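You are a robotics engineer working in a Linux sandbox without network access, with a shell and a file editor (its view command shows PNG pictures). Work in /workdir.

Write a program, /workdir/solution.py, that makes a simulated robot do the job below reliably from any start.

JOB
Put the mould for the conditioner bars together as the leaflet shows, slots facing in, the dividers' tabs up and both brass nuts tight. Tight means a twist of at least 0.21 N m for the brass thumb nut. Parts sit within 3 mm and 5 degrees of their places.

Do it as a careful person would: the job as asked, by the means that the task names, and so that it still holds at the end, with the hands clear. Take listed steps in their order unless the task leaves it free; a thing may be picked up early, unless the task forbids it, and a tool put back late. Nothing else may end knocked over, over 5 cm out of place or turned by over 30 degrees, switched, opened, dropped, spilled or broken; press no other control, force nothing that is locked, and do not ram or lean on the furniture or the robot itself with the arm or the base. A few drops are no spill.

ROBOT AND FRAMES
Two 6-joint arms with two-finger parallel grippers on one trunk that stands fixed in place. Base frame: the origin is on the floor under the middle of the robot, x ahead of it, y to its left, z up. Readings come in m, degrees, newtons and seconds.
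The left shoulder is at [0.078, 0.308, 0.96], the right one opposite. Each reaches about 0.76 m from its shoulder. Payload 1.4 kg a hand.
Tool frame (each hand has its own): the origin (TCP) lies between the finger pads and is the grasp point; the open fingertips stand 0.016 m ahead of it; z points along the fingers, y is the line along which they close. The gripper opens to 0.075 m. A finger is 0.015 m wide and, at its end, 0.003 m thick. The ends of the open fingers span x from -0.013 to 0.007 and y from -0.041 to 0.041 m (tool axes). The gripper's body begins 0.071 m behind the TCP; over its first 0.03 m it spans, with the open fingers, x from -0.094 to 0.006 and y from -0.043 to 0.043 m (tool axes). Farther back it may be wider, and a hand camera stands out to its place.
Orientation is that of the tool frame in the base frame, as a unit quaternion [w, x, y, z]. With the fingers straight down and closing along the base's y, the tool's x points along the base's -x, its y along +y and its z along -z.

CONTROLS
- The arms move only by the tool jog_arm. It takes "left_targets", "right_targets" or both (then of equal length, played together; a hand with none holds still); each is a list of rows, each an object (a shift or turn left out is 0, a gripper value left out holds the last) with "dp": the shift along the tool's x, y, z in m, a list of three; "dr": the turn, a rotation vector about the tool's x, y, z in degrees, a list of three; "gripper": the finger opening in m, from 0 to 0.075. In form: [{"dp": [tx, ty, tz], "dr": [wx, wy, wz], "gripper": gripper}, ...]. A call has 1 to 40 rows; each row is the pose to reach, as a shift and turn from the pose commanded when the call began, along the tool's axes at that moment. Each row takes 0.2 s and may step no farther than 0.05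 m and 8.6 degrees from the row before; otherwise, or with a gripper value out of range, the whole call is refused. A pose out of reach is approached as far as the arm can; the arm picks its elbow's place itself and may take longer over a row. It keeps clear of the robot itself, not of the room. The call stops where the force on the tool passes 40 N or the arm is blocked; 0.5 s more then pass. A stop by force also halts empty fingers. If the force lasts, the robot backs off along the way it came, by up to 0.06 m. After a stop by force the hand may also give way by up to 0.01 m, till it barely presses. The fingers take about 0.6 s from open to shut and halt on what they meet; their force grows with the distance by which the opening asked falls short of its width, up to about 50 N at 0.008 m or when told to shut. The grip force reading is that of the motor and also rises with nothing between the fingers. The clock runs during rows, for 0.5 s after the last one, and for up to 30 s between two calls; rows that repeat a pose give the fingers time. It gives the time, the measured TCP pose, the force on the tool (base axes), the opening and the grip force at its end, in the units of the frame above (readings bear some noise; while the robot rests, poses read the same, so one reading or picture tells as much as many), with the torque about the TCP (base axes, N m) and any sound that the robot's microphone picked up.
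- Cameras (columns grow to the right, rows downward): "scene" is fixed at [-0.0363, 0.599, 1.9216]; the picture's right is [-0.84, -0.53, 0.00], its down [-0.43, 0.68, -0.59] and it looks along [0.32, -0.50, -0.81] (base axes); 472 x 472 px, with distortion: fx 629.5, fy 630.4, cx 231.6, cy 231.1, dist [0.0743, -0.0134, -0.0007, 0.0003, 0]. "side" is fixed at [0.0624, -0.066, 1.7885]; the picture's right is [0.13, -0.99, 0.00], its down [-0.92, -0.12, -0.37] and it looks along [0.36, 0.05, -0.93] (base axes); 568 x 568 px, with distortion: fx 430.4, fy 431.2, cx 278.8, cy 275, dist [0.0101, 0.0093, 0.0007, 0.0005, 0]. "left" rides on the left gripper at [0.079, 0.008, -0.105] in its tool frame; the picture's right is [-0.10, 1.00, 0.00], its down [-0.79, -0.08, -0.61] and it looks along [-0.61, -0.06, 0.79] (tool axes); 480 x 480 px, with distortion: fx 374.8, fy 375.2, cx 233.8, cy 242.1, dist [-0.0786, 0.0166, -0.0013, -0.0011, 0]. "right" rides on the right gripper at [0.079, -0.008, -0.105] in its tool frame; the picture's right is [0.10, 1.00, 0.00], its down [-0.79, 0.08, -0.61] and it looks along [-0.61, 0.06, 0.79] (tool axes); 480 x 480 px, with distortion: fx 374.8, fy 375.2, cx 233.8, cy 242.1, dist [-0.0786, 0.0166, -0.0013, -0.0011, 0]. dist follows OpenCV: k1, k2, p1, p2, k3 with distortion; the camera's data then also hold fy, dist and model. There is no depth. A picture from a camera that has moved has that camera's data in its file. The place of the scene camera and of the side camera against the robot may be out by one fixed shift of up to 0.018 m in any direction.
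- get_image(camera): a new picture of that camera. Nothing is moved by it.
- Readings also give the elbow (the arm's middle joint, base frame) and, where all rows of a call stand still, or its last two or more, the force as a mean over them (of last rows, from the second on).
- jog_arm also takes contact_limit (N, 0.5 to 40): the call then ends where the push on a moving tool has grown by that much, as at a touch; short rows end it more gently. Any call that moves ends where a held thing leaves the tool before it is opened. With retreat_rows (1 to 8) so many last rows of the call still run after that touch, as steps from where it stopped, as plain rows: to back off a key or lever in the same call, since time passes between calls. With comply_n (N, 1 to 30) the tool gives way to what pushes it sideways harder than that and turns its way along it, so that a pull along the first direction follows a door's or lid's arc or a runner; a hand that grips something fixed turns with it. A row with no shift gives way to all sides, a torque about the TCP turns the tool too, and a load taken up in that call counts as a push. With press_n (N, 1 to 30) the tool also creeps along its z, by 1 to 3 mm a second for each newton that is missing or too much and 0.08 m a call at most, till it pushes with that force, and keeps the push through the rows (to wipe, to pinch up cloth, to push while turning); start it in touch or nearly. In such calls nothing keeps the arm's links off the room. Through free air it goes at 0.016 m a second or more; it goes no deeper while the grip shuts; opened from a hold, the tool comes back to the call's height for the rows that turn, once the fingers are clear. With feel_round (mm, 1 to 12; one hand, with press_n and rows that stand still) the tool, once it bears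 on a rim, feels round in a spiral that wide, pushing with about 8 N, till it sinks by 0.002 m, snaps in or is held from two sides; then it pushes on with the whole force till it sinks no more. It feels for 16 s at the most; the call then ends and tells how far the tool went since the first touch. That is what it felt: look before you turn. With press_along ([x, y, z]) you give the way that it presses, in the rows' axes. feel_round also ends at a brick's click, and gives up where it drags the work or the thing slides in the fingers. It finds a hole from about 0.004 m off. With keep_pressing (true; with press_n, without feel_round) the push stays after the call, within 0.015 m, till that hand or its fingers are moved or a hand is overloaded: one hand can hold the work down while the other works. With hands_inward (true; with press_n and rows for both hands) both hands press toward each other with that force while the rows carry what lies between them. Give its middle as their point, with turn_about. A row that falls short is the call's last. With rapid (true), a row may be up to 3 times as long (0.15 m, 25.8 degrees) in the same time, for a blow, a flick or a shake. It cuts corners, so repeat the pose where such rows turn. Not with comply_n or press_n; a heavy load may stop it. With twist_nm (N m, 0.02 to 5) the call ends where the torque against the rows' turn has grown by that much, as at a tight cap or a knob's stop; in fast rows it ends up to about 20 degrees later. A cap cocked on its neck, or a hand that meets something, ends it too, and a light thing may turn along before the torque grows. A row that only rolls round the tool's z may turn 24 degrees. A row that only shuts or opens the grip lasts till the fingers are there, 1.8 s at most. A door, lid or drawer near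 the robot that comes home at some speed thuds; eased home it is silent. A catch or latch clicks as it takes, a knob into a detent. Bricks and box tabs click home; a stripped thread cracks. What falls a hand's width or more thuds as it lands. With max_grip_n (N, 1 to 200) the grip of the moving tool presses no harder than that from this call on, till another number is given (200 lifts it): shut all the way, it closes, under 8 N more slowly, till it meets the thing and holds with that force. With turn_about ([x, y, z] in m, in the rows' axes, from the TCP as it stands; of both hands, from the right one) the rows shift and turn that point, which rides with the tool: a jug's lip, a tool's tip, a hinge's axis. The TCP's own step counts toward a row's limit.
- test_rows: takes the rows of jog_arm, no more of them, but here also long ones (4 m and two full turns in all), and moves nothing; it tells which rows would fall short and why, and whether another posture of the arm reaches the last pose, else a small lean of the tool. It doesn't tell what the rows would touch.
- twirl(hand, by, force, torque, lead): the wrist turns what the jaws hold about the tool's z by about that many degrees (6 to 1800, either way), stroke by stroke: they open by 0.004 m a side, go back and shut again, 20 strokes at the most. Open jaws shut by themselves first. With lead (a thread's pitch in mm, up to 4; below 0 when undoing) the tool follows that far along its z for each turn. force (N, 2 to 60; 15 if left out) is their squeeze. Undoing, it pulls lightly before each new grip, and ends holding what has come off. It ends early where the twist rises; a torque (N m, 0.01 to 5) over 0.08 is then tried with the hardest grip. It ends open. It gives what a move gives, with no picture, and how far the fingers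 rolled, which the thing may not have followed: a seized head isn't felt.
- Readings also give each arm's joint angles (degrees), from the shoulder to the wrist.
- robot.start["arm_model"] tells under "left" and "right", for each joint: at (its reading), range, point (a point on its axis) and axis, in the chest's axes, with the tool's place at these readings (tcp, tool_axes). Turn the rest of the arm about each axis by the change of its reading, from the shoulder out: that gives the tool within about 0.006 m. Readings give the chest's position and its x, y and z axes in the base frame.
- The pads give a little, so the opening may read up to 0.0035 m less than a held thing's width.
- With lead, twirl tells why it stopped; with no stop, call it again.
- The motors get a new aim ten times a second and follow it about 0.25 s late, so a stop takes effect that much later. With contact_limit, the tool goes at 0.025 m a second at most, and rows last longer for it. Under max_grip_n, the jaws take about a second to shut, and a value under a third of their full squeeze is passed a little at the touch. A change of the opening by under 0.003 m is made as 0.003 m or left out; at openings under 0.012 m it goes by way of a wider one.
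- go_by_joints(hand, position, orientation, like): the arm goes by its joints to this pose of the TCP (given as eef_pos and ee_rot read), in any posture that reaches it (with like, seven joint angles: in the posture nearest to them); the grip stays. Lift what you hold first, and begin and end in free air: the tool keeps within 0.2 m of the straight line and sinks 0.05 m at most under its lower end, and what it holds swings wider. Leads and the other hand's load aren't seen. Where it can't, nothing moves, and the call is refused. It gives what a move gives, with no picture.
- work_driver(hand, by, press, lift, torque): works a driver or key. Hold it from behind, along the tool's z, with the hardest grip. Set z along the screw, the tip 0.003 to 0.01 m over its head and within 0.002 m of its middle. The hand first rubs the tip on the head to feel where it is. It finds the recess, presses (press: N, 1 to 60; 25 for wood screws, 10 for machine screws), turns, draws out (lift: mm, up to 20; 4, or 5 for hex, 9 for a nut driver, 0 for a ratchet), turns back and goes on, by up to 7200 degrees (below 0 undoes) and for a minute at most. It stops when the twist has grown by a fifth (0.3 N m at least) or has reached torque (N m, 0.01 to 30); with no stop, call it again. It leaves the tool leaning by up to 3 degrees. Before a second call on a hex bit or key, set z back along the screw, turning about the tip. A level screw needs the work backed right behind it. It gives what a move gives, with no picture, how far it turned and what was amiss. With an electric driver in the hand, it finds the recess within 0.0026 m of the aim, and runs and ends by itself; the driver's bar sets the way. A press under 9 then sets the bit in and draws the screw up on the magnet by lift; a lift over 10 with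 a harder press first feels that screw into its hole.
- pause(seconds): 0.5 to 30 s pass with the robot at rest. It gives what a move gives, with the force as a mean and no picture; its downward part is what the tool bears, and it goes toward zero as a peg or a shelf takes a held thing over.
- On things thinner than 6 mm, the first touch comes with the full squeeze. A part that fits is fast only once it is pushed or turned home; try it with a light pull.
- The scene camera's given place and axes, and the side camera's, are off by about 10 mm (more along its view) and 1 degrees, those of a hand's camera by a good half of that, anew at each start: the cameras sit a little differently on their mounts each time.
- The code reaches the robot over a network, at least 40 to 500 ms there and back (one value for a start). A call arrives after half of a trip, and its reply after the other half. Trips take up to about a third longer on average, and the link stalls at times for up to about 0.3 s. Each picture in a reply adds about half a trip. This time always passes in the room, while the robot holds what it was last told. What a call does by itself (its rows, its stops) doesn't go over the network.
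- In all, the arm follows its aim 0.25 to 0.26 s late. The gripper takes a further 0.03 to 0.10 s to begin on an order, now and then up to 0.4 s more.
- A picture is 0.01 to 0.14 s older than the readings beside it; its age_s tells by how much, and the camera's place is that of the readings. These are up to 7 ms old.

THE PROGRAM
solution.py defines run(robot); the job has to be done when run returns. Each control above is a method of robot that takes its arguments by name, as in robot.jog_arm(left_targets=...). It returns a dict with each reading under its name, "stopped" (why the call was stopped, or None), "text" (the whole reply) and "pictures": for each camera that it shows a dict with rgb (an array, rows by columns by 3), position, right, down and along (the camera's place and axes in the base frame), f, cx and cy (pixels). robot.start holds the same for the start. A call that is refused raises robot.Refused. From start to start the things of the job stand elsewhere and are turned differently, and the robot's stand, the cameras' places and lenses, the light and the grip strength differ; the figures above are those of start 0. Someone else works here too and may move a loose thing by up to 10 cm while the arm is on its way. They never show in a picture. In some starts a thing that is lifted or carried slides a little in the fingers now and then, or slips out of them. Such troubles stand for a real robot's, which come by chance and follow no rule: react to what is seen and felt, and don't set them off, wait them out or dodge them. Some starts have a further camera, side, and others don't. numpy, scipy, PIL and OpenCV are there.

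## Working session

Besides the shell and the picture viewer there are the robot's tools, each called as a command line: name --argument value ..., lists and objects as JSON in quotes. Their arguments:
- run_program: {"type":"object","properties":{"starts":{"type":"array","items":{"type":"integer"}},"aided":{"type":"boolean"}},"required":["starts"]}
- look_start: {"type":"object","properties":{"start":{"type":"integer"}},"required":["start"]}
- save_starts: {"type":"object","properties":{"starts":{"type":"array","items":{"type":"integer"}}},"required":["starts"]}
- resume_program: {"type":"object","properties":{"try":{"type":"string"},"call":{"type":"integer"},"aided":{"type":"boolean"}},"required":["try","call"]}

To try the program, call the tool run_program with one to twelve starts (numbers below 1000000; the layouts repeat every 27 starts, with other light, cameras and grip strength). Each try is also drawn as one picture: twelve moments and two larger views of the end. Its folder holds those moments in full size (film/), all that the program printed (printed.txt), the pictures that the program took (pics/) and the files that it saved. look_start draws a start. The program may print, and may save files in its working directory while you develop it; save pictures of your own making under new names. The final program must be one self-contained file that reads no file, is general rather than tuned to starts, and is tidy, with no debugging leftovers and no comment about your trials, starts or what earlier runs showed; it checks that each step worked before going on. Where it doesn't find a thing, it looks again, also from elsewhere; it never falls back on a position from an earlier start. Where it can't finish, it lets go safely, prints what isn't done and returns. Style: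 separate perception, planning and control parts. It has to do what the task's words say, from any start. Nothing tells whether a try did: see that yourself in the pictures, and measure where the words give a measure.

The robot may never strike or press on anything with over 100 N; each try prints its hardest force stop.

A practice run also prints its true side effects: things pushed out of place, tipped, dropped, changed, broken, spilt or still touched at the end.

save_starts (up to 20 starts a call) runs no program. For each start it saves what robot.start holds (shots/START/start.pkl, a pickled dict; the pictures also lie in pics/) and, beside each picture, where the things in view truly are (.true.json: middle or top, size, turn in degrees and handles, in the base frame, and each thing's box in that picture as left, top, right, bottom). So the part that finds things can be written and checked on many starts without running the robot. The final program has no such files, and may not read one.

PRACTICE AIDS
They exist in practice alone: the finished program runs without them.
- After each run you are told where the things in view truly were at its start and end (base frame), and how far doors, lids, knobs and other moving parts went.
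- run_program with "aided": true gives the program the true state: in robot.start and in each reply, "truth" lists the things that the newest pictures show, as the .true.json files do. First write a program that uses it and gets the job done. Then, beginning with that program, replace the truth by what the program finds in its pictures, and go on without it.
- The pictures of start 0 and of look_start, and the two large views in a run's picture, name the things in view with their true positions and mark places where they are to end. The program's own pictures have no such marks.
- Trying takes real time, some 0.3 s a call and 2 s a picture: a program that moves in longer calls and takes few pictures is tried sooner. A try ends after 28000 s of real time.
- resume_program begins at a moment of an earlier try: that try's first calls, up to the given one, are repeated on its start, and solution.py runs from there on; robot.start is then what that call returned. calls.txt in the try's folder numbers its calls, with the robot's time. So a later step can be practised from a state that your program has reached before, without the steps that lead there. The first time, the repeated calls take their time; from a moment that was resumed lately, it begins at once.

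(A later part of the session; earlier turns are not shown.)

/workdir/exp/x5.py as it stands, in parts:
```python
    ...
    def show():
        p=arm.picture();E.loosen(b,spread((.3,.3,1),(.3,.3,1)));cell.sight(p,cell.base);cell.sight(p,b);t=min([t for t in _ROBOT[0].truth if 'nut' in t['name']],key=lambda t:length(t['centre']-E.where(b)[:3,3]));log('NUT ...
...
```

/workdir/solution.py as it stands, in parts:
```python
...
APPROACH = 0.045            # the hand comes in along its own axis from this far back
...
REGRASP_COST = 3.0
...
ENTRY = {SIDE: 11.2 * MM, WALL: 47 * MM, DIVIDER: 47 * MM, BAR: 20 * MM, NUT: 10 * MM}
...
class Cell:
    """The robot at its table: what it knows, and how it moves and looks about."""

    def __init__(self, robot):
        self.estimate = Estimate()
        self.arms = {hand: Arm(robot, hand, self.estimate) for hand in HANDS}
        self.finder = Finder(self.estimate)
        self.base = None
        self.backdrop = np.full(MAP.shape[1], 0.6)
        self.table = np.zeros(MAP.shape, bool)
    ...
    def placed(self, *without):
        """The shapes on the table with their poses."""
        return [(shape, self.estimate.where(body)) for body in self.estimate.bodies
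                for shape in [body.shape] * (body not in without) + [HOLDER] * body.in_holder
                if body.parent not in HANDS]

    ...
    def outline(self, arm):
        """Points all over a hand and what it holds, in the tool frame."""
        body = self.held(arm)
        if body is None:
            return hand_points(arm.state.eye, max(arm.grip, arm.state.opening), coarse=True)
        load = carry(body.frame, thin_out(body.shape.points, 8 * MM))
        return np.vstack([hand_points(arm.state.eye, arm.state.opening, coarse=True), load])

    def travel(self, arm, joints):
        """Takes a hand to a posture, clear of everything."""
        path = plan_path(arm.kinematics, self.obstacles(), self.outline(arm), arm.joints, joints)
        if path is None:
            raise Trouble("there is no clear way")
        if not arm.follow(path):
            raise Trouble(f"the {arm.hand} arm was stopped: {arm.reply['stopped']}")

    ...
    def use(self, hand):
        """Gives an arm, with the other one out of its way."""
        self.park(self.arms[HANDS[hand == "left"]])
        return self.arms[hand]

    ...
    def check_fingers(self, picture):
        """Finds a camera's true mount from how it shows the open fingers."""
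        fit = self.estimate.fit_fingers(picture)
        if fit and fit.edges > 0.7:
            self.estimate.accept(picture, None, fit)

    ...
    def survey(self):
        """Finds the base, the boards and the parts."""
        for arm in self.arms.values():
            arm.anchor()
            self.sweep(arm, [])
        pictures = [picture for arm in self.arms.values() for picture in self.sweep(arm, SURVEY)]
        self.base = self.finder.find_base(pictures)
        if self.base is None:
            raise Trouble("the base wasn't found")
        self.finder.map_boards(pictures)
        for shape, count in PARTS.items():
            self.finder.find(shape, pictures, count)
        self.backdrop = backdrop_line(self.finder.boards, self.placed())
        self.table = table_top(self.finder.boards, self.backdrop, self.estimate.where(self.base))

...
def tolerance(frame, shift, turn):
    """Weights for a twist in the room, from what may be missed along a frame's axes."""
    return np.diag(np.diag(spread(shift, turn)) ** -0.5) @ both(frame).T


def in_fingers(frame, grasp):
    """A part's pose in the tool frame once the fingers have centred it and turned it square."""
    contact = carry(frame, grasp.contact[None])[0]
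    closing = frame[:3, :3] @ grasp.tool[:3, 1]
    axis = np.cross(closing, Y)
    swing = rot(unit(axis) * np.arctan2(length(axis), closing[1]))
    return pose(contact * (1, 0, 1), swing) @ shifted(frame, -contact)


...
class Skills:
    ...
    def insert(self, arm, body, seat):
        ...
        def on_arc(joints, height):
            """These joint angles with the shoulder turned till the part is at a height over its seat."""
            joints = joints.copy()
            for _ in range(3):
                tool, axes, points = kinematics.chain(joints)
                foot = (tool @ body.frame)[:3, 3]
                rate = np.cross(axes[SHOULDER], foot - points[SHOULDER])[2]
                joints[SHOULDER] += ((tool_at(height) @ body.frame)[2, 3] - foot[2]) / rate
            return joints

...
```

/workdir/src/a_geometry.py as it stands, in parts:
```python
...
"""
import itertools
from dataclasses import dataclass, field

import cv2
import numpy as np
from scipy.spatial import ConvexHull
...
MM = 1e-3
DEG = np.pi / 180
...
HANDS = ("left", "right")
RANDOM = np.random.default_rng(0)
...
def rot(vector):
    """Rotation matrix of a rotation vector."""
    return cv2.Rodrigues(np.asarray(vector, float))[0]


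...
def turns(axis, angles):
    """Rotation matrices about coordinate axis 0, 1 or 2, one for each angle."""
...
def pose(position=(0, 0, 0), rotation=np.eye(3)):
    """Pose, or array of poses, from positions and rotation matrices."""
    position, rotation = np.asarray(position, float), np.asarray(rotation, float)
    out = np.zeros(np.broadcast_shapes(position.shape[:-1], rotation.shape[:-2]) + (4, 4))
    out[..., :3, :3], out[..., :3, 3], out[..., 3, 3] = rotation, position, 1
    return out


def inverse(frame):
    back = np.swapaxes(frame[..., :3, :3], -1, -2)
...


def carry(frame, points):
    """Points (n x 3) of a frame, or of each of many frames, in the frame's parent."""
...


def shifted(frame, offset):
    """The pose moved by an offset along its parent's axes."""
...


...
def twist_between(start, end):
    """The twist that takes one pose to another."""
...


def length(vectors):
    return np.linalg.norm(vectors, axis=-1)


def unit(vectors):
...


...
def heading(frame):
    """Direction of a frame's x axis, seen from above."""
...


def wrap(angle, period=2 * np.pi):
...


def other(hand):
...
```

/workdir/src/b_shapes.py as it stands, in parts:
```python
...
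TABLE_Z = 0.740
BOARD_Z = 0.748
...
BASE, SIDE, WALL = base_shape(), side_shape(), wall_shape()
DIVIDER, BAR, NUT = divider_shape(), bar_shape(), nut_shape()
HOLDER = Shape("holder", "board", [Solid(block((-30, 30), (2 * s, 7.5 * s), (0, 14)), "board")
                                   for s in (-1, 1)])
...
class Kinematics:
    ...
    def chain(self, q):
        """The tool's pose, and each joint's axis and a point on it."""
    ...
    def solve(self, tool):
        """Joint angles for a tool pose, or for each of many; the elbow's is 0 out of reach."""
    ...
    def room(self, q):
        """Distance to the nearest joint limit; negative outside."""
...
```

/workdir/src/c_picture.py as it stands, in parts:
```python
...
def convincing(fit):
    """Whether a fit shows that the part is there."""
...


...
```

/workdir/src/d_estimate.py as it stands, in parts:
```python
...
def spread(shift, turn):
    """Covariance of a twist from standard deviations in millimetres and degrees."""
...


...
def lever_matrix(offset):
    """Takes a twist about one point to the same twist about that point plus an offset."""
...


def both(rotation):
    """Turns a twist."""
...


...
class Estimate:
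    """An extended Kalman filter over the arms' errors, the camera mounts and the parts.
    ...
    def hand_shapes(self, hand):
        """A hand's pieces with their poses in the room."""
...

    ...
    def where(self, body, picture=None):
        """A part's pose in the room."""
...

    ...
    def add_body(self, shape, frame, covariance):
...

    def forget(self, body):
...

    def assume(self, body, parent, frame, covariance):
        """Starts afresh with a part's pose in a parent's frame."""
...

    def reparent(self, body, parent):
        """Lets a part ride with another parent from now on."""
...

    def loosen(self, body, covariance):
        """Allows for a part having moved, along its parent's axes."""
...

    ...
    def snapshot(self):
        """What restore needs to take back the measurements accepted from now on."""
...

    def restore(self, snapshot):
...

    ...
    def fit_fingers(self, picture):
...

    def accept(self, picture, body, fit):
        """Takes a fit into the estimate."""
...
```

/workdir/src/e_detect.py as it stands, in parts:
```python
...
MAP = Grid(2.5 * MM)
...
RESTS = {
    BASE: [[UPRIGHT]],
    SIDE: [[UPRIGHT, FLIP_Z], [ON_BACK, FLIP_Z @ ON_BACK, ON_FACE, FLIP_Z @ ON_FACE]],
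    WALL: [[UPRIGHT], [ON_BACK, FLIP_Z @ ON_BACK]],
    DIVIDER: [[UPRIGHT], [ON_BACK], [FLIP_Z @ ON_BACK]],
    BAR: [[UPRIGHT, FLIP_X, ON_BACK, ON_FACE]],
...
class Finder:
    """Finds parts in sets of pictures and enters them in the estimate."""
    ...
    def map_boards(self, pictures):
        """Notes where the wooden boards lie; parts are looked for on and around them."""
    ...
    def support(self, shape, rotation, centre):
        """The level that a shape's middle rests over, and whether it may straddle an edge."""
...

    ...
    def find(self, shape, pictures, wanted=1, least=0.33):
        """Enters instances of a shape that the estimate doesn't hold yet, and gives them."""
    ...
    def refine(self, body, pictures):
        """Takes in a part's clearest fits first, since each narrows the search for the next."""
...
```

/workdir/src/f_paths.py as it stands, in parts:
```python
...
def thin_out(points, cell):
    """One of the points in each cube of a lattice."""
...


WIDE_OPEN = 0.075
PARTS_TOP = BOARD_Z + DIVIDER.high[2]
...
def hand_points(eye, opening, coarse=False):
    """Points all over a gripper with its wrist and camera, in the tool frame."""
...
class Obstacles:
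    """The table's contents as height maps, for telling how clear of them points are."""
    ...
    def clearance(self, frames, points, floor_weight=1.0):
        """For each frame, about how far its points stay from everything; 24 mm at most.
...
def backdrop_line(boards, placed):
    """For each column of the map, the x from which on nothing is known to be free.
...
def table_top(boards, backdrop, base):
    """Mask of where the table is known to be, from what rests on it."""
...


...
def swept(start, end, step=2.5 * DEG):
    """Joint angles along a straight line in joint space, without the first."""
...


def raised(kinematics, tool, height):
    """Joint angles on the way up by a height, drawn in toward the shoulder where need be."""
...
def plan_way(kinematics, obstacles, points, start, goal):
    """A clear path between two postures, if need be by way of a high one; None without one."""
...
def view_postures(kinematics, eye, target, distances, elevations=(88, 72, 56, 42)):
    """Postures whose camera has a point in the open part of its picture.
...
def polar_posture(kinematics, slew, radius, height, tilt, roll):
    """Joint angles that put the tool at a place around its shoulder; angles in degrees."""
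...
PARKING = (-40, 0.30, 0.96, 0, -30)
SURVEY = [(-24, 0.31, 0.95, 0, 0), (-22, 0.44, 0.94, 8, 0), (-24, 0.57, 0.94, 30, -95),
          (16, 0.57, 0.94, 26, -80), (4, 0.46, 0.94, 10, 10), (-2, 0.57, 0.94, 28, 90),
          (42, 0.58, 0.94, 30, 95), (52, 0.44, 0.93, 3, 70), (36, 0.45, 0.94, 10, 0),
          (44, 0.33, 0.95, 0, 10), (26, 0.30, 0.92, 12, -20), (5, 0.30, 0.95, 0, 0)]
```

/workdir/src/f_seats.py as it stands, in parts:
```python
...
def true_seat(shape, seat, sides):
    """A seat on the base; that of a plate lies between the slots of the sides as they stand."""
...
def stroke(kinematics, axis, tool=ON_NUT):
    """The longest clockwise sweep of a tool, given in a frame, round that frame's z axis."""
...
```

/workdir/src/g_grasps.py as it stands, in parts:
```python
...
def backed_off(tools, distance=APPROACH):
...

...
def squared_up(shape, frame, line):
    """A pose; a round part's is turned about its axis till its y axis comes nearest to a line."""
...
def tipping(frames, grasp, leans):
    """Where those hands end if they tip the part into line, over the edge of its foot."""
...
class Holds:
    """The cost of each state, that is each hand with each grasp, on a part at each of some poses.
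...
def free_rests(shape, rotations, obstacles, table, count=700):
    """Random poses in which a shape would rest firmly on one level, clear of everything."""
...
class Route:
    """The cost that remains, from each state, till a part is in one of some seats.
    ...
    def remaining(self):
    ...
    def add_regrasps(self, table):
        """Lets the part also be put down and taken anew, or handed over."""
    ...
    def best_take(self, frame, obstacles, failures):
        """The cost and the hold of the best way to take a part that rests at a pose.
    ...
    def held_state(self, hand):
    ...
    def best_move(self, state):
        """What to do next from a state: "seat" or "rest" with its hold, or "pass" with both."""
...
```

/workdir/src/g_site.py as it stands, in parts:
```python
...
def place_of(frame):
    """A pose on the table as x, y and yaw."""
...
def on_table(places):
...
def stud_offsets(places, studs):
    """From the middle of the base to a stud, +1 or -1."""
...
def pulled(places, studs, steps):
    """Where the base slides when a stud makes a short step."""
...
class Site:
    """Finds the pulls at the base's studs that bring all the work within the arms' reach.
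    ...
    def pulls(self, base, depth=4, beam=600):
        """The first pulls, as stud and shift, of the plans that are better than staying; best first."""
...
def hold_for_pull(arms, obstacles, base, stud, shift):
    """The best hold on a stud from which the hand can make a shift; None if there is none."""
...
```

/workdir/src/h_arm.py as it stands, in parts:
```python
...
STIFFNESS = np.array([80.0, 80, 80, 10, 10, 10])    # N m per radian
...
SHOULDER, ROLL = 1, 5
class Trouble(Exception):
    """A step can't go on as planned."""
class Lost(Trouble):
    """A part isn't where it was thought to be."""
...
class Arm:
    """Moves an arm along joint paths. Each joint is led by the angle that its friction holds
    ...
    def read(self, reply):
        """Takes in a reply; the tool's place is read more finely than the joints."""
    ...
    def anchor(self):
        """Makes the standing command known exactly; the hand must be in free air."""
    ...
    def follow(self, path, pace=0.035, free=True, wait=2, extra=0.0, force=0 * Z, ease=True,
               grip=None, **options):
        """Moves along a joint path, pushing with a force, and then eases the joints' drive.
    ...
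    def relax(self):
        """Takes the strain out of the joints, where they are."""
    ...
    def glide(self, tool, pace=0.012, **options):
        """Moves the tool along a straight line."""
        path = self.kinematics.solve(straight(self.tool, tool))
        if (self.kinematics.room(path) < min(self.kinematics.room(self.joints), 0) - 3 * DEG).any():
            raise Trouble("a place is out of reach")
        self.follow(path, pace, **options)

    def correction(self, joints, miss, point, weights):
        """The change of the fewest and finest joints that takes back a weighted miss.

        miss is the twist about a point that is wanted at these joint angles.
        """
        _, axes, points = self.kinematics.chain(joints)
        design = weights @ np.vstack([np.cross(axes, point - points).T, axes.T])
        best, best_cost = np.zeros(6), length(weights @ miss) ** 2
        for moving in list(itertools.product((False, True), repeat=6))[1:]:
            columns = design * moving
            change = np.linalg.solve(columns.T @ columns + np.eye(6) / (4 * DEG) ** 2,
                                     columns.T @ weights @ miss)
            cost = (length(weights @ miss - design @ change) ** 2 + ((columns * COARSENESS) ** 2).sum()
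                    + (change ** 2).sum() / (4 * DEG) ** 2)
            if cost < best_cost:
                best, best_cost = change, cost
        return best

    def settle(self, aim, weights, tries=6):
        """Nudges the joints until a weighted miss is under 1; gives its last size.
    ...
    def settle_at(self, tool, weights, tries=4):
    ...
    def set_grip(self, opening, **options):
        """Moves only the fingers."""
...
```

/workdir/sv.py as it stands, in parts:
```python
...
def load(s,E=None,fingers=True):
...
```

```bash
cd /workdir; python3 - <<'E'
p='src/e_detect.py';s=open(p).read()
s=s.rstrip('\n')+'''

    def find_again(self, base, pictures):
        """Finds the base after it has moved, with all that stands on it; tells whether it did."""
        estimate = self.estimate
        mould = [body for body in estimate.bodies if base in (body, body.parent)]
        estimate.bodies = [body for body in estimate.bodies if body not in mould]
        twins = self.find(BASE, pictures, least=0.2)
        estimate.bodies += mould
        for twin in twins:
            estimate.forget(twin)
            turn = wrap(heading(twin.frame) - heading(base.frame), np.pi) + heading(base.frame)
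            estimate.assume(base, None, pose(np.r_[twin.frame[:2, 3], TABLE_Z], turns(2, turn)),
                            spread((4, 4, 0.3), (0.05, 0.05, 2)))
            return len(self.refine(base, pictures)) > 1
        return False
'''
open(p,'w').write(s)
p='src/a_geometry.py';s=open(p).read()
s=s.replace('''import itertools
from dataclasses import dataclass, field
''','''import itertools
from collections import Counter
from dataclasses import dataclass, replace
from functools import partial
''')
s=s.replace('''def length(vectors):''','''def near(first, second, shift, turn):
    """Whether two poses differ by less than so many millimetres and degrees."""
    twist = twist_between(first, second)
    return length(twist[:3]) < shift * MM and length(twist[3:]) < turn * DEG


def length(vectors):''')
open(p,'w').write(s)
p='src/h_arm.py';s=open(p).read()
s=s.replace('''    def correction(self,''','''    def lift(self, height, **options):
        """Raises the tool by a height, or as far as it will go."""
        paths = [raised(self.kinematics, self.tool, share * height) for share in (1, 0.7, 0.4, 0)]
        self.follow(next(path for path in paths if path is not None), 0.018, free=False, **options)

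    def back_off(self, **options):
        """Draws the tool back along its own axis, or else upward."""
        tool = backed_off(self.tool)
        if self.kinematics.room(self.kinematics.solve(tool)) > 0:
            self.glide(tool, free=False, wait=0, **options)
        else:
            self.lift(APPROACH, **options)

    def twist(self):
        """The torque, beyond the wrist's friction, with which the hand turns clockwise."""
        strain = STIFFNESS[ROLL] * self.kinematics.sign * (self.command - self.reading)[ROLL]
        felt = self.reply[f"{self.hand}_moment"][2]
        return (strain + felt) / 2 - 0.8 * STIFFNESS[ROLL] * self.lead[ROLL, 1]

    def correction(self,''')
open(p,'w').write(s)
E
grep -n "near\b" src/*.py | head -20
cat > src/i_cell.py <<'E'
# ======================================================================================
# Control: moving about the table and looking at it
# ======================================================================================

class Cell:
    """The robot at its table: what it knows, and how it moves and looks about."""

    def __init__(self, robot):
        self.estimate = Estimate()
        self.arms = {hand: Arm(robot, hand, self.estimate) for hand in HANDS}
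        self.finder = Finder(self.estimate)
        self.base = None
        self.backdrop = np.full(MAP.shape[1], 0.6)
        self.table = np.zeros(MAP.shape, bool)
        self.last_seen = {}     # for each shape that has gone missing, where that was

    # ---- what is where

    def bodies(self, shape):
        return [body for body in self.estimate.bodies if body.shape is shape]

    def seated(self, shape):
        return [body for body in self.bodies(shape) if body.seat is not None]

    def loose(self, shape):
        return [body for body in self.bodies(shape) if body.seat is None]

    def missing(self, shape):
        return len(SEATS[shape]) - len(self.bodies(shape))

    def free_seats(self, shape):
        return np.array([seat for seat in SEATS[shape] if all(
            length(body.seat[:3, 3] - seat[:3, 3]) > 1 * MM for body in self.seated(shape))])

    def placed(self, without=None):
        """The shapes on the table with their poses."""
        return [(shape, self.estimate.where(body)) for body in self.estimate.bodies
                for shape in [body.shape] * (body is not without) + [HOLDER] * body.in_holder
                if body.parent not in HANDS]

    def obstacles(self, without=None, hand=None):
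        """All on the table but one part; a hand may be named to count as well."""
        pieces = self.estimate.hand_shapes(hand) if hand else []
        return Obstacles(self.finder.boards, self.backdrop, self.placed(without) + pieces)

    def centre(self, body):
        return carry(self.estimate.where(body), body.shape.centre[None])[0]

    def lose(self, body):
        """Notes that a part has to be looked for."""
        self.last_seen[body.shape] = self.centre(body)
        for arm in self.arms.values():
            if arm.load is body:
                arm.load = None
        if body is not self.base and body in self.estimate.bodies:
            self.estimate.forget(body)

    # ---- moving

    def outline(self, arm, grip=None):
        """Points all over a hand and what it holds, in the tool frame."""
        points = hand_points(arm.state.eye, max(grip or 0, arm.state.opening), coarse=True)
        if arm.load is None:
            return points
        return np.vstack([points, carry(arm.load.frame, thin_out(arm.load.shape.points, 8 * MM))])

    def travel(self, arm, joints, grip=None):
        """Takes a hand to a posture, clear of everything."""
        if not arm.anchored:
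            self.come_clear(arm)
        path = plan_way(arm.kinematics, self.obstacles(hand=other(arm.hand)), self.outline(arm, grip),
                        arm.joints, joints)
        if path is None:
            raise Trouble("there is no clear way")
        arm.follow(path, grip=grip)

    def come_clear(self, arm):
        """Brings a hand into free air, from wherever a trouble has left it."""
        if arm.load is None and arm.grip == 0:
            arm.set_grip(min(arm.state.opening + 0.012, WIDE_OPEN))
        obstacles, points = self.obstacles(), self.outline(arm)
        heights = np.arange(0, 0.1, 0.02)
        gaps = obstacles.clearance(shifted(arm.tool, np.outer(heights, Z)), points)
        if gaps[0] < 20 * MM:
            arm.lift(heights[gaps.clip(max=20 * MM).argmax()])
        arm.anchor()

    def park(self, arm):
        goal = polar_posture(arm.kinematics, *PARKING)
        if abs(arm.joints - goal).max() > 20 * DEG:
            self.travel(arm, goal)

    def use(self, hand):
        """Gives an arm, with the other one out of its way."""
        self.park(self.arms[other(hand)])
        return self.arms[hand]

    # ---- looking

    def sight(self, picture, body, doubt=None):
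        """Fits a part that may have moved by a covariance, or failing that by more, to a picture.

        Tells whether the picture shows it.
        """
        saved = self.estimate.snapshot()
        for scale, least in ((1, 0), (25, 0.6))[:1 if doubt is None else 2]:
            if doubt is not None:
                self.estimate.loosen(body, scale * doubt)
            fit = self.estimate.fit(picture, body, attempts=3 if scale == 1 else 6)
            if convincing(fit) and fit.edges > least:
                self.estimate.accept(picture, body, fit)
                return True
            self.estimate.restore(saved)
        return False

    def look_round(self, point, count):
        """Yields pictures of a point from directions far apart, taken with an empty hand."""
        hand = min(HANDS, key=lambda hand: length(point - self.arms[hand].kinematics.origin)
                   + (self.arms[hand].load is not None))
        arm = self.use(hand)
        joints, tools, sights = view_postures(arm.kinematics, arm.state.eye, point, (0.22, 0.29, 0.38))
        points = self.outline(arm, WIDE_OPEN)
        fine = ((self.obstacles().clearance(tools, points) >= 24 * MM)
                & (carry(tools, points)[..., 2].min(1) > PARTS_TOP + 15 * MM) & (tools[:, 2, 2] < -0.5))
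        costs = np.where(fine, 12 * length((tools @ arm.state.eye)[:, :3, 3] - point), np.inf)
        costs += RANDOM.uniform(0, 0.3, len(costs))
        for _ in range(count * fine.any()):
            best = (costs + 0.6 * length(joints - arm.joints)).argmin()
            self.travel(arm, joints[best], grip=None if arm.load else WIDE_OPEN)
            yield arm.picture()
            costs += 5 * np.exp(-(length(sights - sights[best]) / 0.4) ** 2)

    def sweep(self, jitter=0.0):
        """Pictures of the whole table, taken with each empty hand from high postures."""
        pictures = []
        for hand in HANDS:
            arm = self.use(hand)
            if arm.load is None:
                self.come_clear(arm)
                self.park(arm)
                for index, posture in enumerate(SURVEY):
                    posture = posture + jitter * RANDOM.uniform(-1, 0, 5) * (12, 0.03, 0, 0, 20)
                    arm.follow(swept(arm.joints, polar_posture(arm.kinematics, *posture)),
                               grip=None if index else WIDE_OPEN)
                    pictures.append(arm.picture())
                    if index in (0, 1, 4, 8):
                        self.check_fingers(pictures[-1])
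        return pictures

    def check_fingers(self, picture):
        """Finds a camera's true mount from how it shows the open fingers."""
        fit = self.estimate.fit_fingers(picture)
        if fit and fit.edges > 0.7:
            self.estimate.accept(picture, None, fit)

    def survey(self):
        """Finds the base, the boards and the parts; looks again for those that are missing."""
        for _ in range(2):
            pictures = self.sweep(jitter=self.estimate.taken > 0)
            if self.base is None:
                self.base = self.finder.find_base(pictures)
                if self.base is None:
                    raise Trouble("the base wasn't found")
                self.finder.map_boards(pictures)
            self.take_stock(pictures)
            if not any(map(self.missing, SEATS)):
                break

    def take_stock(self, pictures):
        """Enters the missing parts that pictures show."""
        for shape in SEATS:
            self.finder.find(shape, pictures, self.missing(shape))
        self.backdrop = np.maximum(self.backdrop, backdrop_line(self.finder.boards, self.placed()))
        if not self.table.any():
            self.table = table_top(self.finder.boards, self.backdrop, self.estimate.where(self.base))

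    def search(self, shape):
        """Looks for a missing part where it was last seen or, without such a place, everywhere."""
        if shape in self.last_seen:
            self.take_stock(list(self.look_round(np.r_[self.last_seen.pop(shape)[:2], BOARD_Z], 4)))
        if self.missing(shape):
            self.take_stock(self.sweep(jitter=1))

    def find_base(self):
        """Finds the base again if it has moved."""
        if BASE not in self.last_seen:
            return
        pictures = list(self.look_round(self.centre(self.base), 3))
        if not (len(self.finder.refine(self.base, pictures)) > 1
                or self.finder.find_again(self.base, pictures)
                or self.finder.find_again(self.base, self.sweep(jitter=1))):
            raise Trouble("the base wasn't found")
        del self.last_seen[BASE]
E
cat > src/j_skills.py <<'E'
# ======================================================================================
# Control: what the hands do with the parts
# ======================================================================================

GRIP_FORCE, HARDEST = 25, 200
HOVER = 7 * MM
TIGHT = 0.30        # N m, with a margin over the 0.21 asked for

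# How far things may have moved unseen: on the table, in the fingers and on the base.
NUDGE = spread((1.5, 1.5, 0.3), (0.3, 0.3, 1))
SLIDE = spread((2.5, 0.3, 2.5), (0.6, 4, 0.6))
CREEP = spread((0.8, 0.8, 0.02), (0.01, 0.01, 0.3))
RATTLE = spread((0.3, 0.15, 0.02), (0.3, 0.02, 0.05))

# What a part may miss as it enters: shifts (mm) and turns (degrees) along its own axes.
FITS = {SIDE: ((1.2, 0.9, 50), (2, 0.8, 0.4)), WALL: ((1.0, 0.7, 50), (2, 2, 1)),
        DIVIDER: ((1.0, 0.7, 50), (2, 2, 1)), BAR: ((0.6, 0.6, 50), (2, 2, 1.5)),
        NUT: ((0.6, 0.6, 50), (1.5, 1.5, 90))}


def tolerance(frame, shift, turn):
    """Weights for a twist in the room, from what may be missed along a frame's axes."""
    return np.diag(np.diag(spread(shift, turn)) ** -0.5) @ both(frame).T


def in_fingers(frame, grasp):
    """A part's pose in the tool frame once the fingers have centred it and turned it square."""
    contact = carry(frame, grasp.contact[None])[0]
    closing = frame[:3, :3] @ grasp.tool[:3, 1]
    axis = np.cross(closing, Y)
    swing = rot(unit(axis) * np.arctan2(length(axis), closing[1]))
    return pose(contact * (1, 0, 1), swing) @ shifted(frame, -contact)


class Handling:
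    """Taking parts, putting them down, handing them over and dragging the base."""

    def __init__(self, cell):
        self.cell, self.estimate = cell, cell.estimate

    def grip(self, arm, body, hold, force=GRIP_FORCE):
        """Brings a hand to a part by sight and shuts it; gives the part's pose in the tool frame."""
        planned = self.estimate.where(body)

        def aim():
            frame = self.estimate.where(body) @ inverse(planned) @ hold.frame
            return replace(hold, frame=squared_up(body.shape, frame, hold.frame[:3, 1]))

        self.cell.travel(arm, arm.kinematics.solve(backed_off(hold.tool)), grip=hold.opening)
        play = (hold.opening - hold.grasp.width) / 2 / MM
        for distance in (APPROACH, 0.018)[:1 if play > 6 else 2]:
            if distance < APPROACH:
                arm.glide(backed_off(aim().tool, distance))
            if not self.cell.sight(arm.picture(), body, SLIDE if body.parent in HANDS else NUDGE):
                raise Lost(body)
            if not near(hold.tool, aim().tool, 10, 12):
                raise Trouble(f"the {body.shape.name} has moved")
            arm.settle_at(backed_off(aim().tool, distance),
                          tolerance(hold.tool, (3, min(2, play / 4), 8), (3, 4, 3)), tries=3)
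        try:
            return self.close_in(arm, body, aim(), force)
        except Trouble:
            arm.back_off(grip=hold.opening)
            raise

    def close_in(self, arm, body, hold, force):
        """Puts the fingers round a part and shuts them; round a flat one they rest on its support."""
        fingertips = carry(hold.tool, hand_points(arm.state.eye, hold.opening, coarse=True))
        flat = (body.parent is None and fingertips[:, 2].min()
                < carry(self.estimate.where(body), body.shape.corners)[:, 2].min() + 3 * MM)
        if flat:
            arm.glide(shifted(hold.tool, -2 * MM * Z), 0.008, free=False, force=-2 * Z, ease=False)
        else:
            arm.glide(hold.tool, free=False)
            arm.settle_at(hold.tool, tolerance(hold.tool, (2, 1.5, 2), (3, 4, 2)), tries=3)
        frame = inverse(arm.tool) @ hold.frame
        if hold.lean:
            arm.glide(tipping(hold.frame, hold.grasp, hold.lean), 0.006, free=False,
                      grip=hold.grasp.width + 0.004 + 0.028 * abs(np.sin(hold.lean)))
        arm.set_grip(0.0, max_grip_n=force)
        if not max(hold.grasp.width - 4 * MM, 1.2 * MM) < arm.state.opening < hold.grasp.width + 0.8 * MM:
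            raise Lost(body, "wasn't gripped squarely")
        return in_fingers(frame, hold.grasp)

    def take_over(self, arm, body, hold, frame):
        """Notes that a hand now carries a part."""
        self.estimate.assume(body, arm.hand, frame, spread((2, 0.7, 2), (1.5, 3, 1.5)))
        arm.load, arm.grasp = body, hold.grasp

    def check_hand(self, arm, picture=None):
        """Finds how a part lies in the fingers."""
        if not self.cell.sight(picture or arm.picture(), arm.load, SLIDE):
            raise Trouble(f"the {arm.load.shape.name} can't be made out in the fingers")

    def pick(self, body, hold):
        """Takes a part and lifts it clear of what it stood in."""
        arm = self.cell.use(hold.hand)
        height = 0.01 + ENTRY[body.shape] if body.parent is self.cell.base else 0
        frame = self.grip(arm, body, hold)
        if body.in_holder:
            self.estimate.add_body(HOLDER, self.estimate.where(body), spread(1, 1))
            body.in_holder = False
        self.take_over(arm, body, hold, frame)
        arm.lift(max(height, 0.03))
        self.check_hand(arm)

    def bring(self, arm, hold, height):
        """Carries a part to a height over its place, and checks that it hasn't slid on the way."""
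        planned = arm.load.frame
        self.cell.travel(self.cell.use(arm.hand), arm.kinematics.solve(shifted(hold.tool, height * Z)))
        picture = arm.picture()
        self.check_hand(arm, picture)
        if not near(planned, squared_up(arm.load.shape, arm.load.frame, planned[:3, 1]), 5, 7):
            raise Trouble(f"the {arm.load.shape.name} has slid in the fingers")
        return picture

    def release(self, arm, opening, parent=None):
        body, arm.load = arm.load, None
        arm.relax()
        self.estimate.reparent(body, parent)
        arm.back_off(grip=opening)

    def put_down(self, arm, hold):
        """Sets a part down on the table or a board."""
        body = arm.load
        self.bring(arm, hold, 0.02)
        frame = squared_up(body.shape, hold.frame, (arm.tool @ body.frame)[:3, 1])
        tool = frame @ inverse(body.frame)
        arm.settle_at(shifted(tool, 0.012 * Z), tolerance(pose(), (4, 4, 6), (2, 2, 5)), tries=2)
        arm.glide(shifted(tool, -2 * MM * Z), 0.006, free=False, force=-1.5 * Z)
        self.release(arm, hold.opening)
        self.estimate.assume(body, None, shifted(frame, (self.estimate.where(body) - frame)[:3, 3] * (1, 1, 0)),
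                             spread((2, 2, 0.7), (1, 1, 3)))
        if not self.cell.sight(arm.picture(), body, NUDGE):
            raise Lost(body, "didn't stay where it was put")

    def hand_over(self, giver, give, take):
        """Passes a part to the other hand in the air."""
        body, taker = giver.load, self.cell.arms[take.hand]
        self.bring(giver, give, 0)
        frame = self.estimate.where(body) @ inverse(give.frame) @ take.frame
        try:
            frame = self.grip(taker, body, replace(take, frame=frame))
        except Lost as lost:
            raise Trouble(str(lost)) from lost
        giver.load = None
        self.take_over(taker, body, take, frame)
        giver.back_off(grip=give.opening)
        self.cell.park(giver)
        self.check_hand(taker)

    def drag(self, hold, stud, shift):
        """Drags the base by a stud, pulling harder till the hand has come far enough."""
        base, arm = self.cell.base, self.cell.use(hold.hand)
        self.grip(arm, base, hold, HARDEST)
        start, place = arm.tool, place_of(self.estimate.where(base))
        way, force = np.r_[unit(shift), 0], 5.0
        self.cell.lose(base)
        for _ in range(4):
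            arm.glide(shifted(start, np.r_[shift, 0]), 0.01, free=False, force=force * way, ease=False)
            moved = (arm.tool - start)[:3, 3]
            short = length(shift) - moved @ way
            if short < 8 * MM:
                break
            force = min(force + 1 + 120 * short, 20)
        arm.relax()
        arm.back_off(grip=hold.opening)
        for _ in range(10):
            place = pulled(place, stud, moved[:2] / 10)
        lever = lever_matrix(np.r_[-stud_offsets(place, stud), 0])
        self.estimate.assume(base, None, on_table(place),
                             lever @ spread((5, 5, 0.3), (0.05, 0.05, 8)) @ lever.T)


class Insertion:
    """Lowers a held part into a seat, which is given in the base's frame."""

    def __init__(self, handling, arm, hold):
        self.handling, self.cell, self.estimate = handling, handling.cell, handling.estimate
        self.arm, self.body, self.hold = arm, arm.load, hold
        self.seat = inverse(self.estimate.where(self.cell.base)) @ hold.frame
        self.entry = ENTRY[self.body.shape]

    def place(self, height):
        """The part's pose in the room at a height over its seat."""
        seat = true_seat(self.body.shape, self.seat, self.cell.seated(SIDE))
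        return shifted(self.estimate.where(self.cell.base) @ seat, height * Z)

    def tool_at(self, height):
        return self.place(height) @ inverse(self.body.frame)

    def miss(self):
        """The twist from the seat to the part."""
        return twist_between(self.place(0), self.estimate.where(self.body))

    def on_arc(self, joints, height):
        """These joint angles with the shoulder turned till the part is at a height over its seat.

        That one joint moves it down without the jerks of the others.
        """
        joints = joints.copy()
        for _ in range(3):
            tool, axes, points = self.arm.kinematics.chain(joints)
            foot = (tool @ self.body.frame)[:3, 3]
            rate = np.cross(axes[SHOULDER], foot - points[SHOULDER])[2]
            joints[SHOULDER] += (self.place(height)[2, 3] - foot[2]) / rate
        return joints

    def landing(self):
        """The joints with which the part would enter from here, and by what it would miss."""
        joints = self.on_arc(self.arm.joints, self.entry)
        part = self.arm.kinematics.tool(joints) @ self.body.frame
        return joints, twist_between(part, self.place(self.entry)), part[:3, 3]

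    def look(self, picture, doubt=None):
        """Fits the base, the sides on it and, given its doubt, the held part to a picture."""
        if not self.cell.sight(picture, self.cell.base, CREEP):
            raise Lost(self.cell.base)
        for side in self.cell.seated(SIDE):
            self.estimate.loosen(side, RATTLE)
            self.cell.sight(picture, side)
        if doubt is not None:
            self.cell.sight(picture, self.body, doubt)

    def line_up(self):
        """Hovers so that the part will drop into what guides it."""
        arm = self.arm
        joints = arm.kinematics.solve(self.tool_at(self.entry))
        if arm.kinematics.room(joints) < -1 * DEG:
            raise Trouble("a place is out of reach")
        arm.follow(self.on_arc(joints, self.entry + HOVER)[None])
        for _ in range(2):
            self.look(arm.picture(), SLIDE / 10)
            arm.settle(self.landing, tolerance(self.place(0), *FITS[self.body.shape]))

    def sink(self, height, slack, pushes, wiggle):
        """Goes down to a height, with harder pushes, and sideways ones, while it stays above it."""
        for push, (x, y) in itertools.product(pushes, [(0, 0)] + [(0, 1), (0, -1), (1, 0), (-1, 0)] * wiggle):
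            self.arm.glide(self.tool_at(height - 2 * MM), free=False, wait=1,
                           force=self.place(0)[:3, :3] @ (1.5 * x, 1.5 * y, -push))
            if self.miss()[2] < height + slack:
                break
        return self.miss()[2] < height + max(slack, 3 * MM)

    def descend(self, floor, wiggle):
        """Tells whether the part goes down to a height over its seat."""
        inside = max(self.entry - 7 * MM, floor - 3 * MM)
        self.arm.follow(self.on_arc(self.arm.joints, inside)[None], pace=0.005, free=False)
        if self.miss()[2] > inside + 4 * MM and not self.sink(inside, 4 * MM, [1.5], wiggle):
            return False
        return self.sink(floor, 1.2 * MM, [1.5, 3.5, 6], wiggle)

    def push_home(self, floor=0.0, check=lambda: True):
        """Lines the part up and lowers it; while that fails it draws it out and tries again."""
        self.look(self.handling.bring(self.arm, self.hold, self.entry + 0.022))
        for attempt in range(3):
            self.line_up()
            if self.descend(floor, wiggle=attempt > 0) and check():
                return
            self.arm.glide(shifted(self.arm.tool, (self.entry + 0.015 - self.miss()[2]) * Z), free=False)
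            self.look(self.arm.picture(), SLIDE)
        raise Trouble(f"the {self.body.shape.name} won't go into its place")

    def let_go(self, floor=0.0):
        """Opens the hand and looks whether the part sits in its seat; if not, it counts as loose."""
        cell, estimate, body = self.cell, self.estimate, self.body
        self.handling.release(self.arm, self.hold.opening, cell.base)
        seat = inverse(estimate.where(cell.base)) @ self.place(floor)
        estimate.assume(body, cell.base, seat, spread((0.8, 0.8, 2.5), (1, 1, 0.7)))
        for picture in itertools.chain([self.arm.picture()], cell.look_round(cell.centre(body), 2)):
            cell.sight(picture, cell.base, CREEP)
            if cell.sight(picture, body, spread((0.5, 0.5, 1.5), 0.7)):
                if near(seat, squared_up(body.shape, body.frame, seat[:3, 1]), 3.5, 4.5):
                    break
        else:
            if near(seat, squared_up(body.shape, body.frame, seat[:3, 1]), 3.5, 4.5):
                raise Lost(body, "isn't to be seen in its place")
            raise Trouble(f"the {body.shape.name} doesn't sit in its place")
        body.seat = self.seat
        if body.shape is SIDE:
            seat = pose(np.r_[body.frame[:2, 3], seat[2, 3]], turns(2, heading(body.frame)))
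        estimate.assume(body, cell.base, seat, spread((0.7, 0.4, 0.1), (0.7, 0.05, 0.2)))

    def seat_part(self):
        self.push_home()
        self.let_go()

    def start_nut(self):
        """Sets a nut on its stud and turns it till it holds against a light pull."""
        arm, nut = self.arm, self.body

        def sweep():
            return stroke(arm.kinematics, self.place(THREAD_START), inverse(nut.frame))

        def takes_thread():
            axis = self.estimate.where(nut)
            tools = axis @ pose(rotation=turns(2, -STROKE_STEP * np.arange(count))) @ inverse(nut.frame)
            arm.follow(arm.kinematics.solve(tools), 0.025, free=False, force=-2.5 * Z)
            before = arm.tool
            arm.glide(shifted(before, 6 * MM * Z), free=False, force=1.5 * Z, ease=False)
            if arm.tool[2, 3] - before[2, 3] < 4 * MM:
                return True
            arm.lift(0.015)
            return False

        tools = sweep()[2:-1]
        count = len(tools)
        if count < 5:
            raise Trouble("the nut can't be turned from here")
        self.hold = replace(self.hold, frame=shifted(tools[0] @ nut.frame, -THREAD_START * Z))
        self.seat = inverse(self.estimate.where(self.cell.base)) @ self.hold.frame
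        self.push_home(THREAD_START, takes_thread)
        self.let_go(THREAD_START)


class Screwing:
    """Runs a nut down its stud, stroke by stroke, till the wrist meets the torque."""

    OPENING = 0.046

    def __init__(self, cell, nut):
        self.cell, self.estimate, self.nut = cell, cell.estimate, nut
        self.arm = cell.use(max(HANDS, key=lambda hand: len(self.sweep(cell.arms[hand]))))

    @property
    def height(self):
        return self.nut.frame[2, 3] - self.nut.seat[2, 3]

    def sweep(self, arm):
        return stroke(arm.kinematics, shifted(self.estimate.where(self.cell.base) @ self.nut.seat,
                                              max(self.height, 0) * Z))

    def look(self):
        """Checks where the base is, and how far down the nut has come."""
        picture = self.arm.picture()
        if not self.cell.sight(picture, self.cell.base, CREEP):
            raise Lost(self.cell.base)
        return self.cell.sight(picture, self.nut, spread((0.1, 0.1, 1), 0.1))

    def swing_back(self):
        """Opens the fingers and takes them to the start of a stroke; gives that stroke."""
        arm, tools = self.arm, self.sweep(self.arm)
        if len(tools) < 5:
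            raise Trouble("a stud is out of reach")
        path = arm.kinematics.solve(tools)
        arm.follow(path[abs(path - arm.joints)[:, ROLL].argmin()::-1], 0.04, wait=1, grip=self.OPENING)
        arm.settle_at(tools[0], tolerance(tools[0], (2, 2, 2.5), (3, 3, 20)), tries=2)
        return path

    def tighten(self):
        arm, nut = self.arm, self.nut
        tools = self.sweep(arm)
        if len(tools) < 5:
            raise Trouble("a stud is out of reach")
        self.cell.travel(arm, arm.kinematics.solve(shifted(tools[0], 0.025 * Z)), grip=self.OPENING)
        if not self.look():
            raise Lost(nut)
        arm.glide(self.sweep(arm)[0], free=False)
        squeeze, turned, resisted = 30.0, 0.0, 0
        for count in itertools.count(1):
            path = self.swing_back()
            if count % 4 == 0:
                self.look()
            arm.follow(path, 0.04, free=False, force=-1.5 * Z, ease=False, grip=0.0, max_grip_n=squeeze)
            if arm.state.opening < 0.024:
                raise Lost(nut)
            turned += len(path) * STROKE_STEP
            nut.frame = shifted(nut.frame, -Z * min(len(path) * STROKE_STEP / (2 * np.pi) * THREAD_PITCH,
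                                                    self.height))
            twist = arm.twist()
            resisted = resisted + 1 if twist > 0.4 * TIGHT else 0
            if twist > TIGHT and (resisted > 1 or twist > 1.1 * TIGHT):
                break
            if resisted > 1:
                squeeze = min(1.25 * squeeze, 60)
            if resisted > 6 or turned > 2 * np.pi * 2.2 * THREAD_START / THREAD_PITCH:
                arm.back_off(grip=self.OPENING)
                raise Trouble("the nut doesn't come tight")
        arm.relax()
        arm.back_off(grip=self.OPENING)
        self.estimate.loosen(nut, spread((0, 0, 3), 0))
        if not self.look() or self.height > 2.5 * MM:
            raise Trouble("the nut isn't seen down on its bar")
        nut.tight = True
E
cat > src/k_job.py <<'E'
# ======================================================================================
# Control: the job
# ======================================================================================

class Job:
    """Works through the leaflet. After a trouble, a step goes on from how things then stand."""

    def __init__(self, robot):
        self.cell = Cell(robot)
        self.estimate, self.handling = self.cell.estimate, Handling(self.cell)
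        self.failures = Counter()   # of taking a part with a hand and a grasp
        self.fumbles = 0            # moves in a row that failed with the part in the hand

    def run(self):
        try:
            self.persist(self.cell.survey, 4)
            self.persist(self.site_base, 6)
            for shape, seats in SEATS.items():
                self.persist(partial(self.fit_parts, shape), 10 + 2 * len(seats))
        except Trouble as trouble:
            print(f"Giving up: {trouble}.")
        for step in (self.let_go, self.park):
            try:
                self.persist(step, 3)
            except Trouble as trouble:
                print(f"Not cleared away: {trouble}.")
        self.report()

    def persist(self, step, attempts):
        """Calls a step till it ends without trouble."""
        for attempt in range(attempts):
            try:
                for arm in self.cell.arms.values() if attempt else []:
                    self.cell.come_clear(arm)
                return step()
            except Trouble as trouble:
                if isinstance(trouble, Lost):
                    self.cell.lose(trouble.body)
                if attempt == attempts - 1:
                    raise
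                print(f"Trying again: {trouble}.")

    def site_base(self):
        """Drags the base to where the arms can reach all of its seats, unless they can already."""
        cell, arms = self.cell, self.estimate.arms
        parts = [(shape, self.estimate.where(body), cell.obstacles(body))
                 for shape in SEATS for body in cell.loose(shape)]
        site = Site(arms, parts, cell.obstacles(cell.base), cell.table)
        for _ in range(7):
            cell.find_base()
            base, obstacles = self.estimate.where(cell.base), cell.obstacles()
            for stud, shift in site.pulls(base)[:12]:
                hold = hold_for_pull(arms, obstacles, base, stud, shift)
                if hold:
                    self.handling.drag(hold, stud, shift)
                    break
            else:
                break

    def fit_parts(self, shape):
        """Puts all parts of a shape in their places, one move at a time."""
        cell = self.cell
        for _ in range(16 * len(SEATS[shape])):
            cell.find_base()
            slack = [nut for nut in cell.seated(NUT) if not nut.tight]
            if self.carrier():
                self.leave(self.carrier())
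            elif slack:
                Screwing(cell, slack[0]).tighten()
            elif not len(cell.free_seats(shape)):
                return
            elif shape in cell.last_seen or not cell.loose(shape):
                cell.search(shape)
                if not cell.loose(shape):
                    raise Trouble(f"a {shape.name} wasn't found")
            else:
                self.take(shape)
        raise Trouble(f"the {shape.name} gets no nearer to its place")

    def carrier(self):
        return next((arm for arm in self.cell.arms.values() if arm.load), None)

    def route(self, shape, without=None, held=None):
        seats = self.estimate.where(self.cell.base) @ self.cell.free_seats(shape)
        return Route(self.estimate.arms, self.cell.obstacles(without), shape, seats, held)

    def take(self, shape):
        """Picks up the part of a shape that is easiest to bring to a free seat."""
        cell = self.cell
        bodies = [body for body in cell.loose(shape) if body.parent is cell.base][:1] or cell.loose(shape)
        route = self.route(shape, bodies[0] if len(bodies) == 1 else None)
        for regrasps in (False, True):
            if regrasps:
                route.add_regrasps(cell.table)
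            cost, hold, body = min((route.best_take(self.estimate.where(body), cell.obstacles(body),
                                                    self.failures) + (body,) for body in bodies),
                                   key=lambda option: option[0])
            if cost < REGRASP_COST + 4:
                break
        if np.isinf(cost):
            raise Lost(body, "can't be taken where it is")
        self.failures[hold.hand, hold.grasp] += 1
        self.fumbles = 0
        self.handling.pick(body, hold)
        self.failures[hold.hand, hold.grasp] -= 1

    def held_route(self, arm):
        """The route for the part in a hand, and its state there."""
        held = replace(arm.grasp, tool=inverse(arm.load.frame), cost=0.0, swings=False, leeway=1.0)
        route = self.route(arm.load.shape, held=held)
        return route, route.held_state(arm.hand)

    def leave(self, arm):
        """Takes the part in a hand to its seat or, where this grasp won't do, on to another grasp."""
        route, state = self.held_route(arm)
        if self.fumbles > 2:
            route.options[0, state] = np.inf
        if np.isinf(route.remaining[state]):
            route.add_regrasps(self.cell.table)
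        self.fumbles += 1
        if np.isinf(route.remaining[state]) or self.fumbles > 5:
            self.let_go()
            raise Trouble("a part had to be put down")
        move, hold = route.best_move(state)
        if move == "rest":
            self.handling.put_down(arm, hold)
        elif move == "pass":
            self.handling.hand_over(arm, *hold)
        elif arm.load.shape is NUT:
            Insertion(self.handling, arm, hold).start_nut()
        else:
            Insertion(self.handling, arm, hold).seat_part()
        self.fumbles = 0

    def let_go(self):
        """Sets down what a hand still holds, in any way that it can rest."""
        arm = self.carrier()
        if arm is None:
            return
        body, obstacles = arm.load, self.cell.obstacles()
        held = replace(arm.grasp, tool=inverse(body.frame), leeway=1.0)
        rotations = [rotation for group in RESTS[body.shape] for rotation in group]
        holds = Holds(self.estimate.arms, obstacles,
                      free_rests(body.shape, rotations, obstacles, self.cell.table), [held], TAKING[:1])
        state = HANDS.index(arm.hand)
        if not np.isfinite(holds.costs[:, state]).any():
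            raise Trouble(f"there is no place to put the {body.shape.name} down")
        self.handling.put_down(arm, holds.hold(holds.costs[:, state].argmin(), state), by_sight=False)

    def park(self):
        for arm in self.cell.arms.values():
            self.cell.park(arm)

    def report(self):
        undone = [f"{len(self.cell.free_seats(shape))} x {shape.name} not in place"
                  for shape in SEATS if len(self.cell.free_seats(shape))]
        undone += ["a nut not tight" for nut in self.cell.seated(NUT) if not nut.tight]
        print("Not done: " + ", ".join(undone) + "." if undone else "The mould is assembled.")


def run(robot):
    Job(robot).run()
E
python3 - <<'E'
p='/workdir/src/j_skills.py';s=open(p).read()
s=s.replace('''    def put_down(self, arm, hold):
        """Sets a part down on the table or a board."""
        body = arm.load
        self.bring(arm, hold, 0.02)
''','''    def put_down(self, arm, hold, by_sight=True):
        """Sets a part down on the table or a board."""
        body = arm.load
        if by_sight:
            self.bring(arm, hold, 0.02)
        else:
            self.cell.travel(self.cell.use(arm.hand), arm.kinematics.solve(shifted(hold.tool, 0.03 * Z)))
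''')
open(p,'w').write(s)
E
python3 -c "import lib"
```

```text
src/a_geometry.py:87:def near(first, second, shift, turn):
src/c_picture.py:10:    """Bilinear values of an image at pixel positions (... x 2) of any shape."""
src/c_picture.py:140:            near = np.flatnonzero(local @ (solid.centre - eye) > (np.sqrt(reach) if reach > 0 else -1))
src/c_picture.py:141:            if not len(near):
src/c_picture.py:143:            slope = local[near] @ solid.planes[:, :3].T + 1e-12
src/c_picture.py:147:            hit = (enter < leave) & (enter > 0) & (enter < ranges[near])
src/c_picture.py:148:            ranges[near[hit]], materials[near[hit]] = enter[hit], solid.material
src/c_picture.py:303:    """For each edge point, the offset of the picture's edge near it and that edge's weight."""
src/d_estimate.py:110:        """Makes a block a linear function of the state, plus noise."""
src/g_grasps.py:59:    """A small cost that grows near the joints' limits, and is infinite with less room than least."""
src/h_arm.py:106:        """After a stop, the standing command is only known to lie near the readings."""
```

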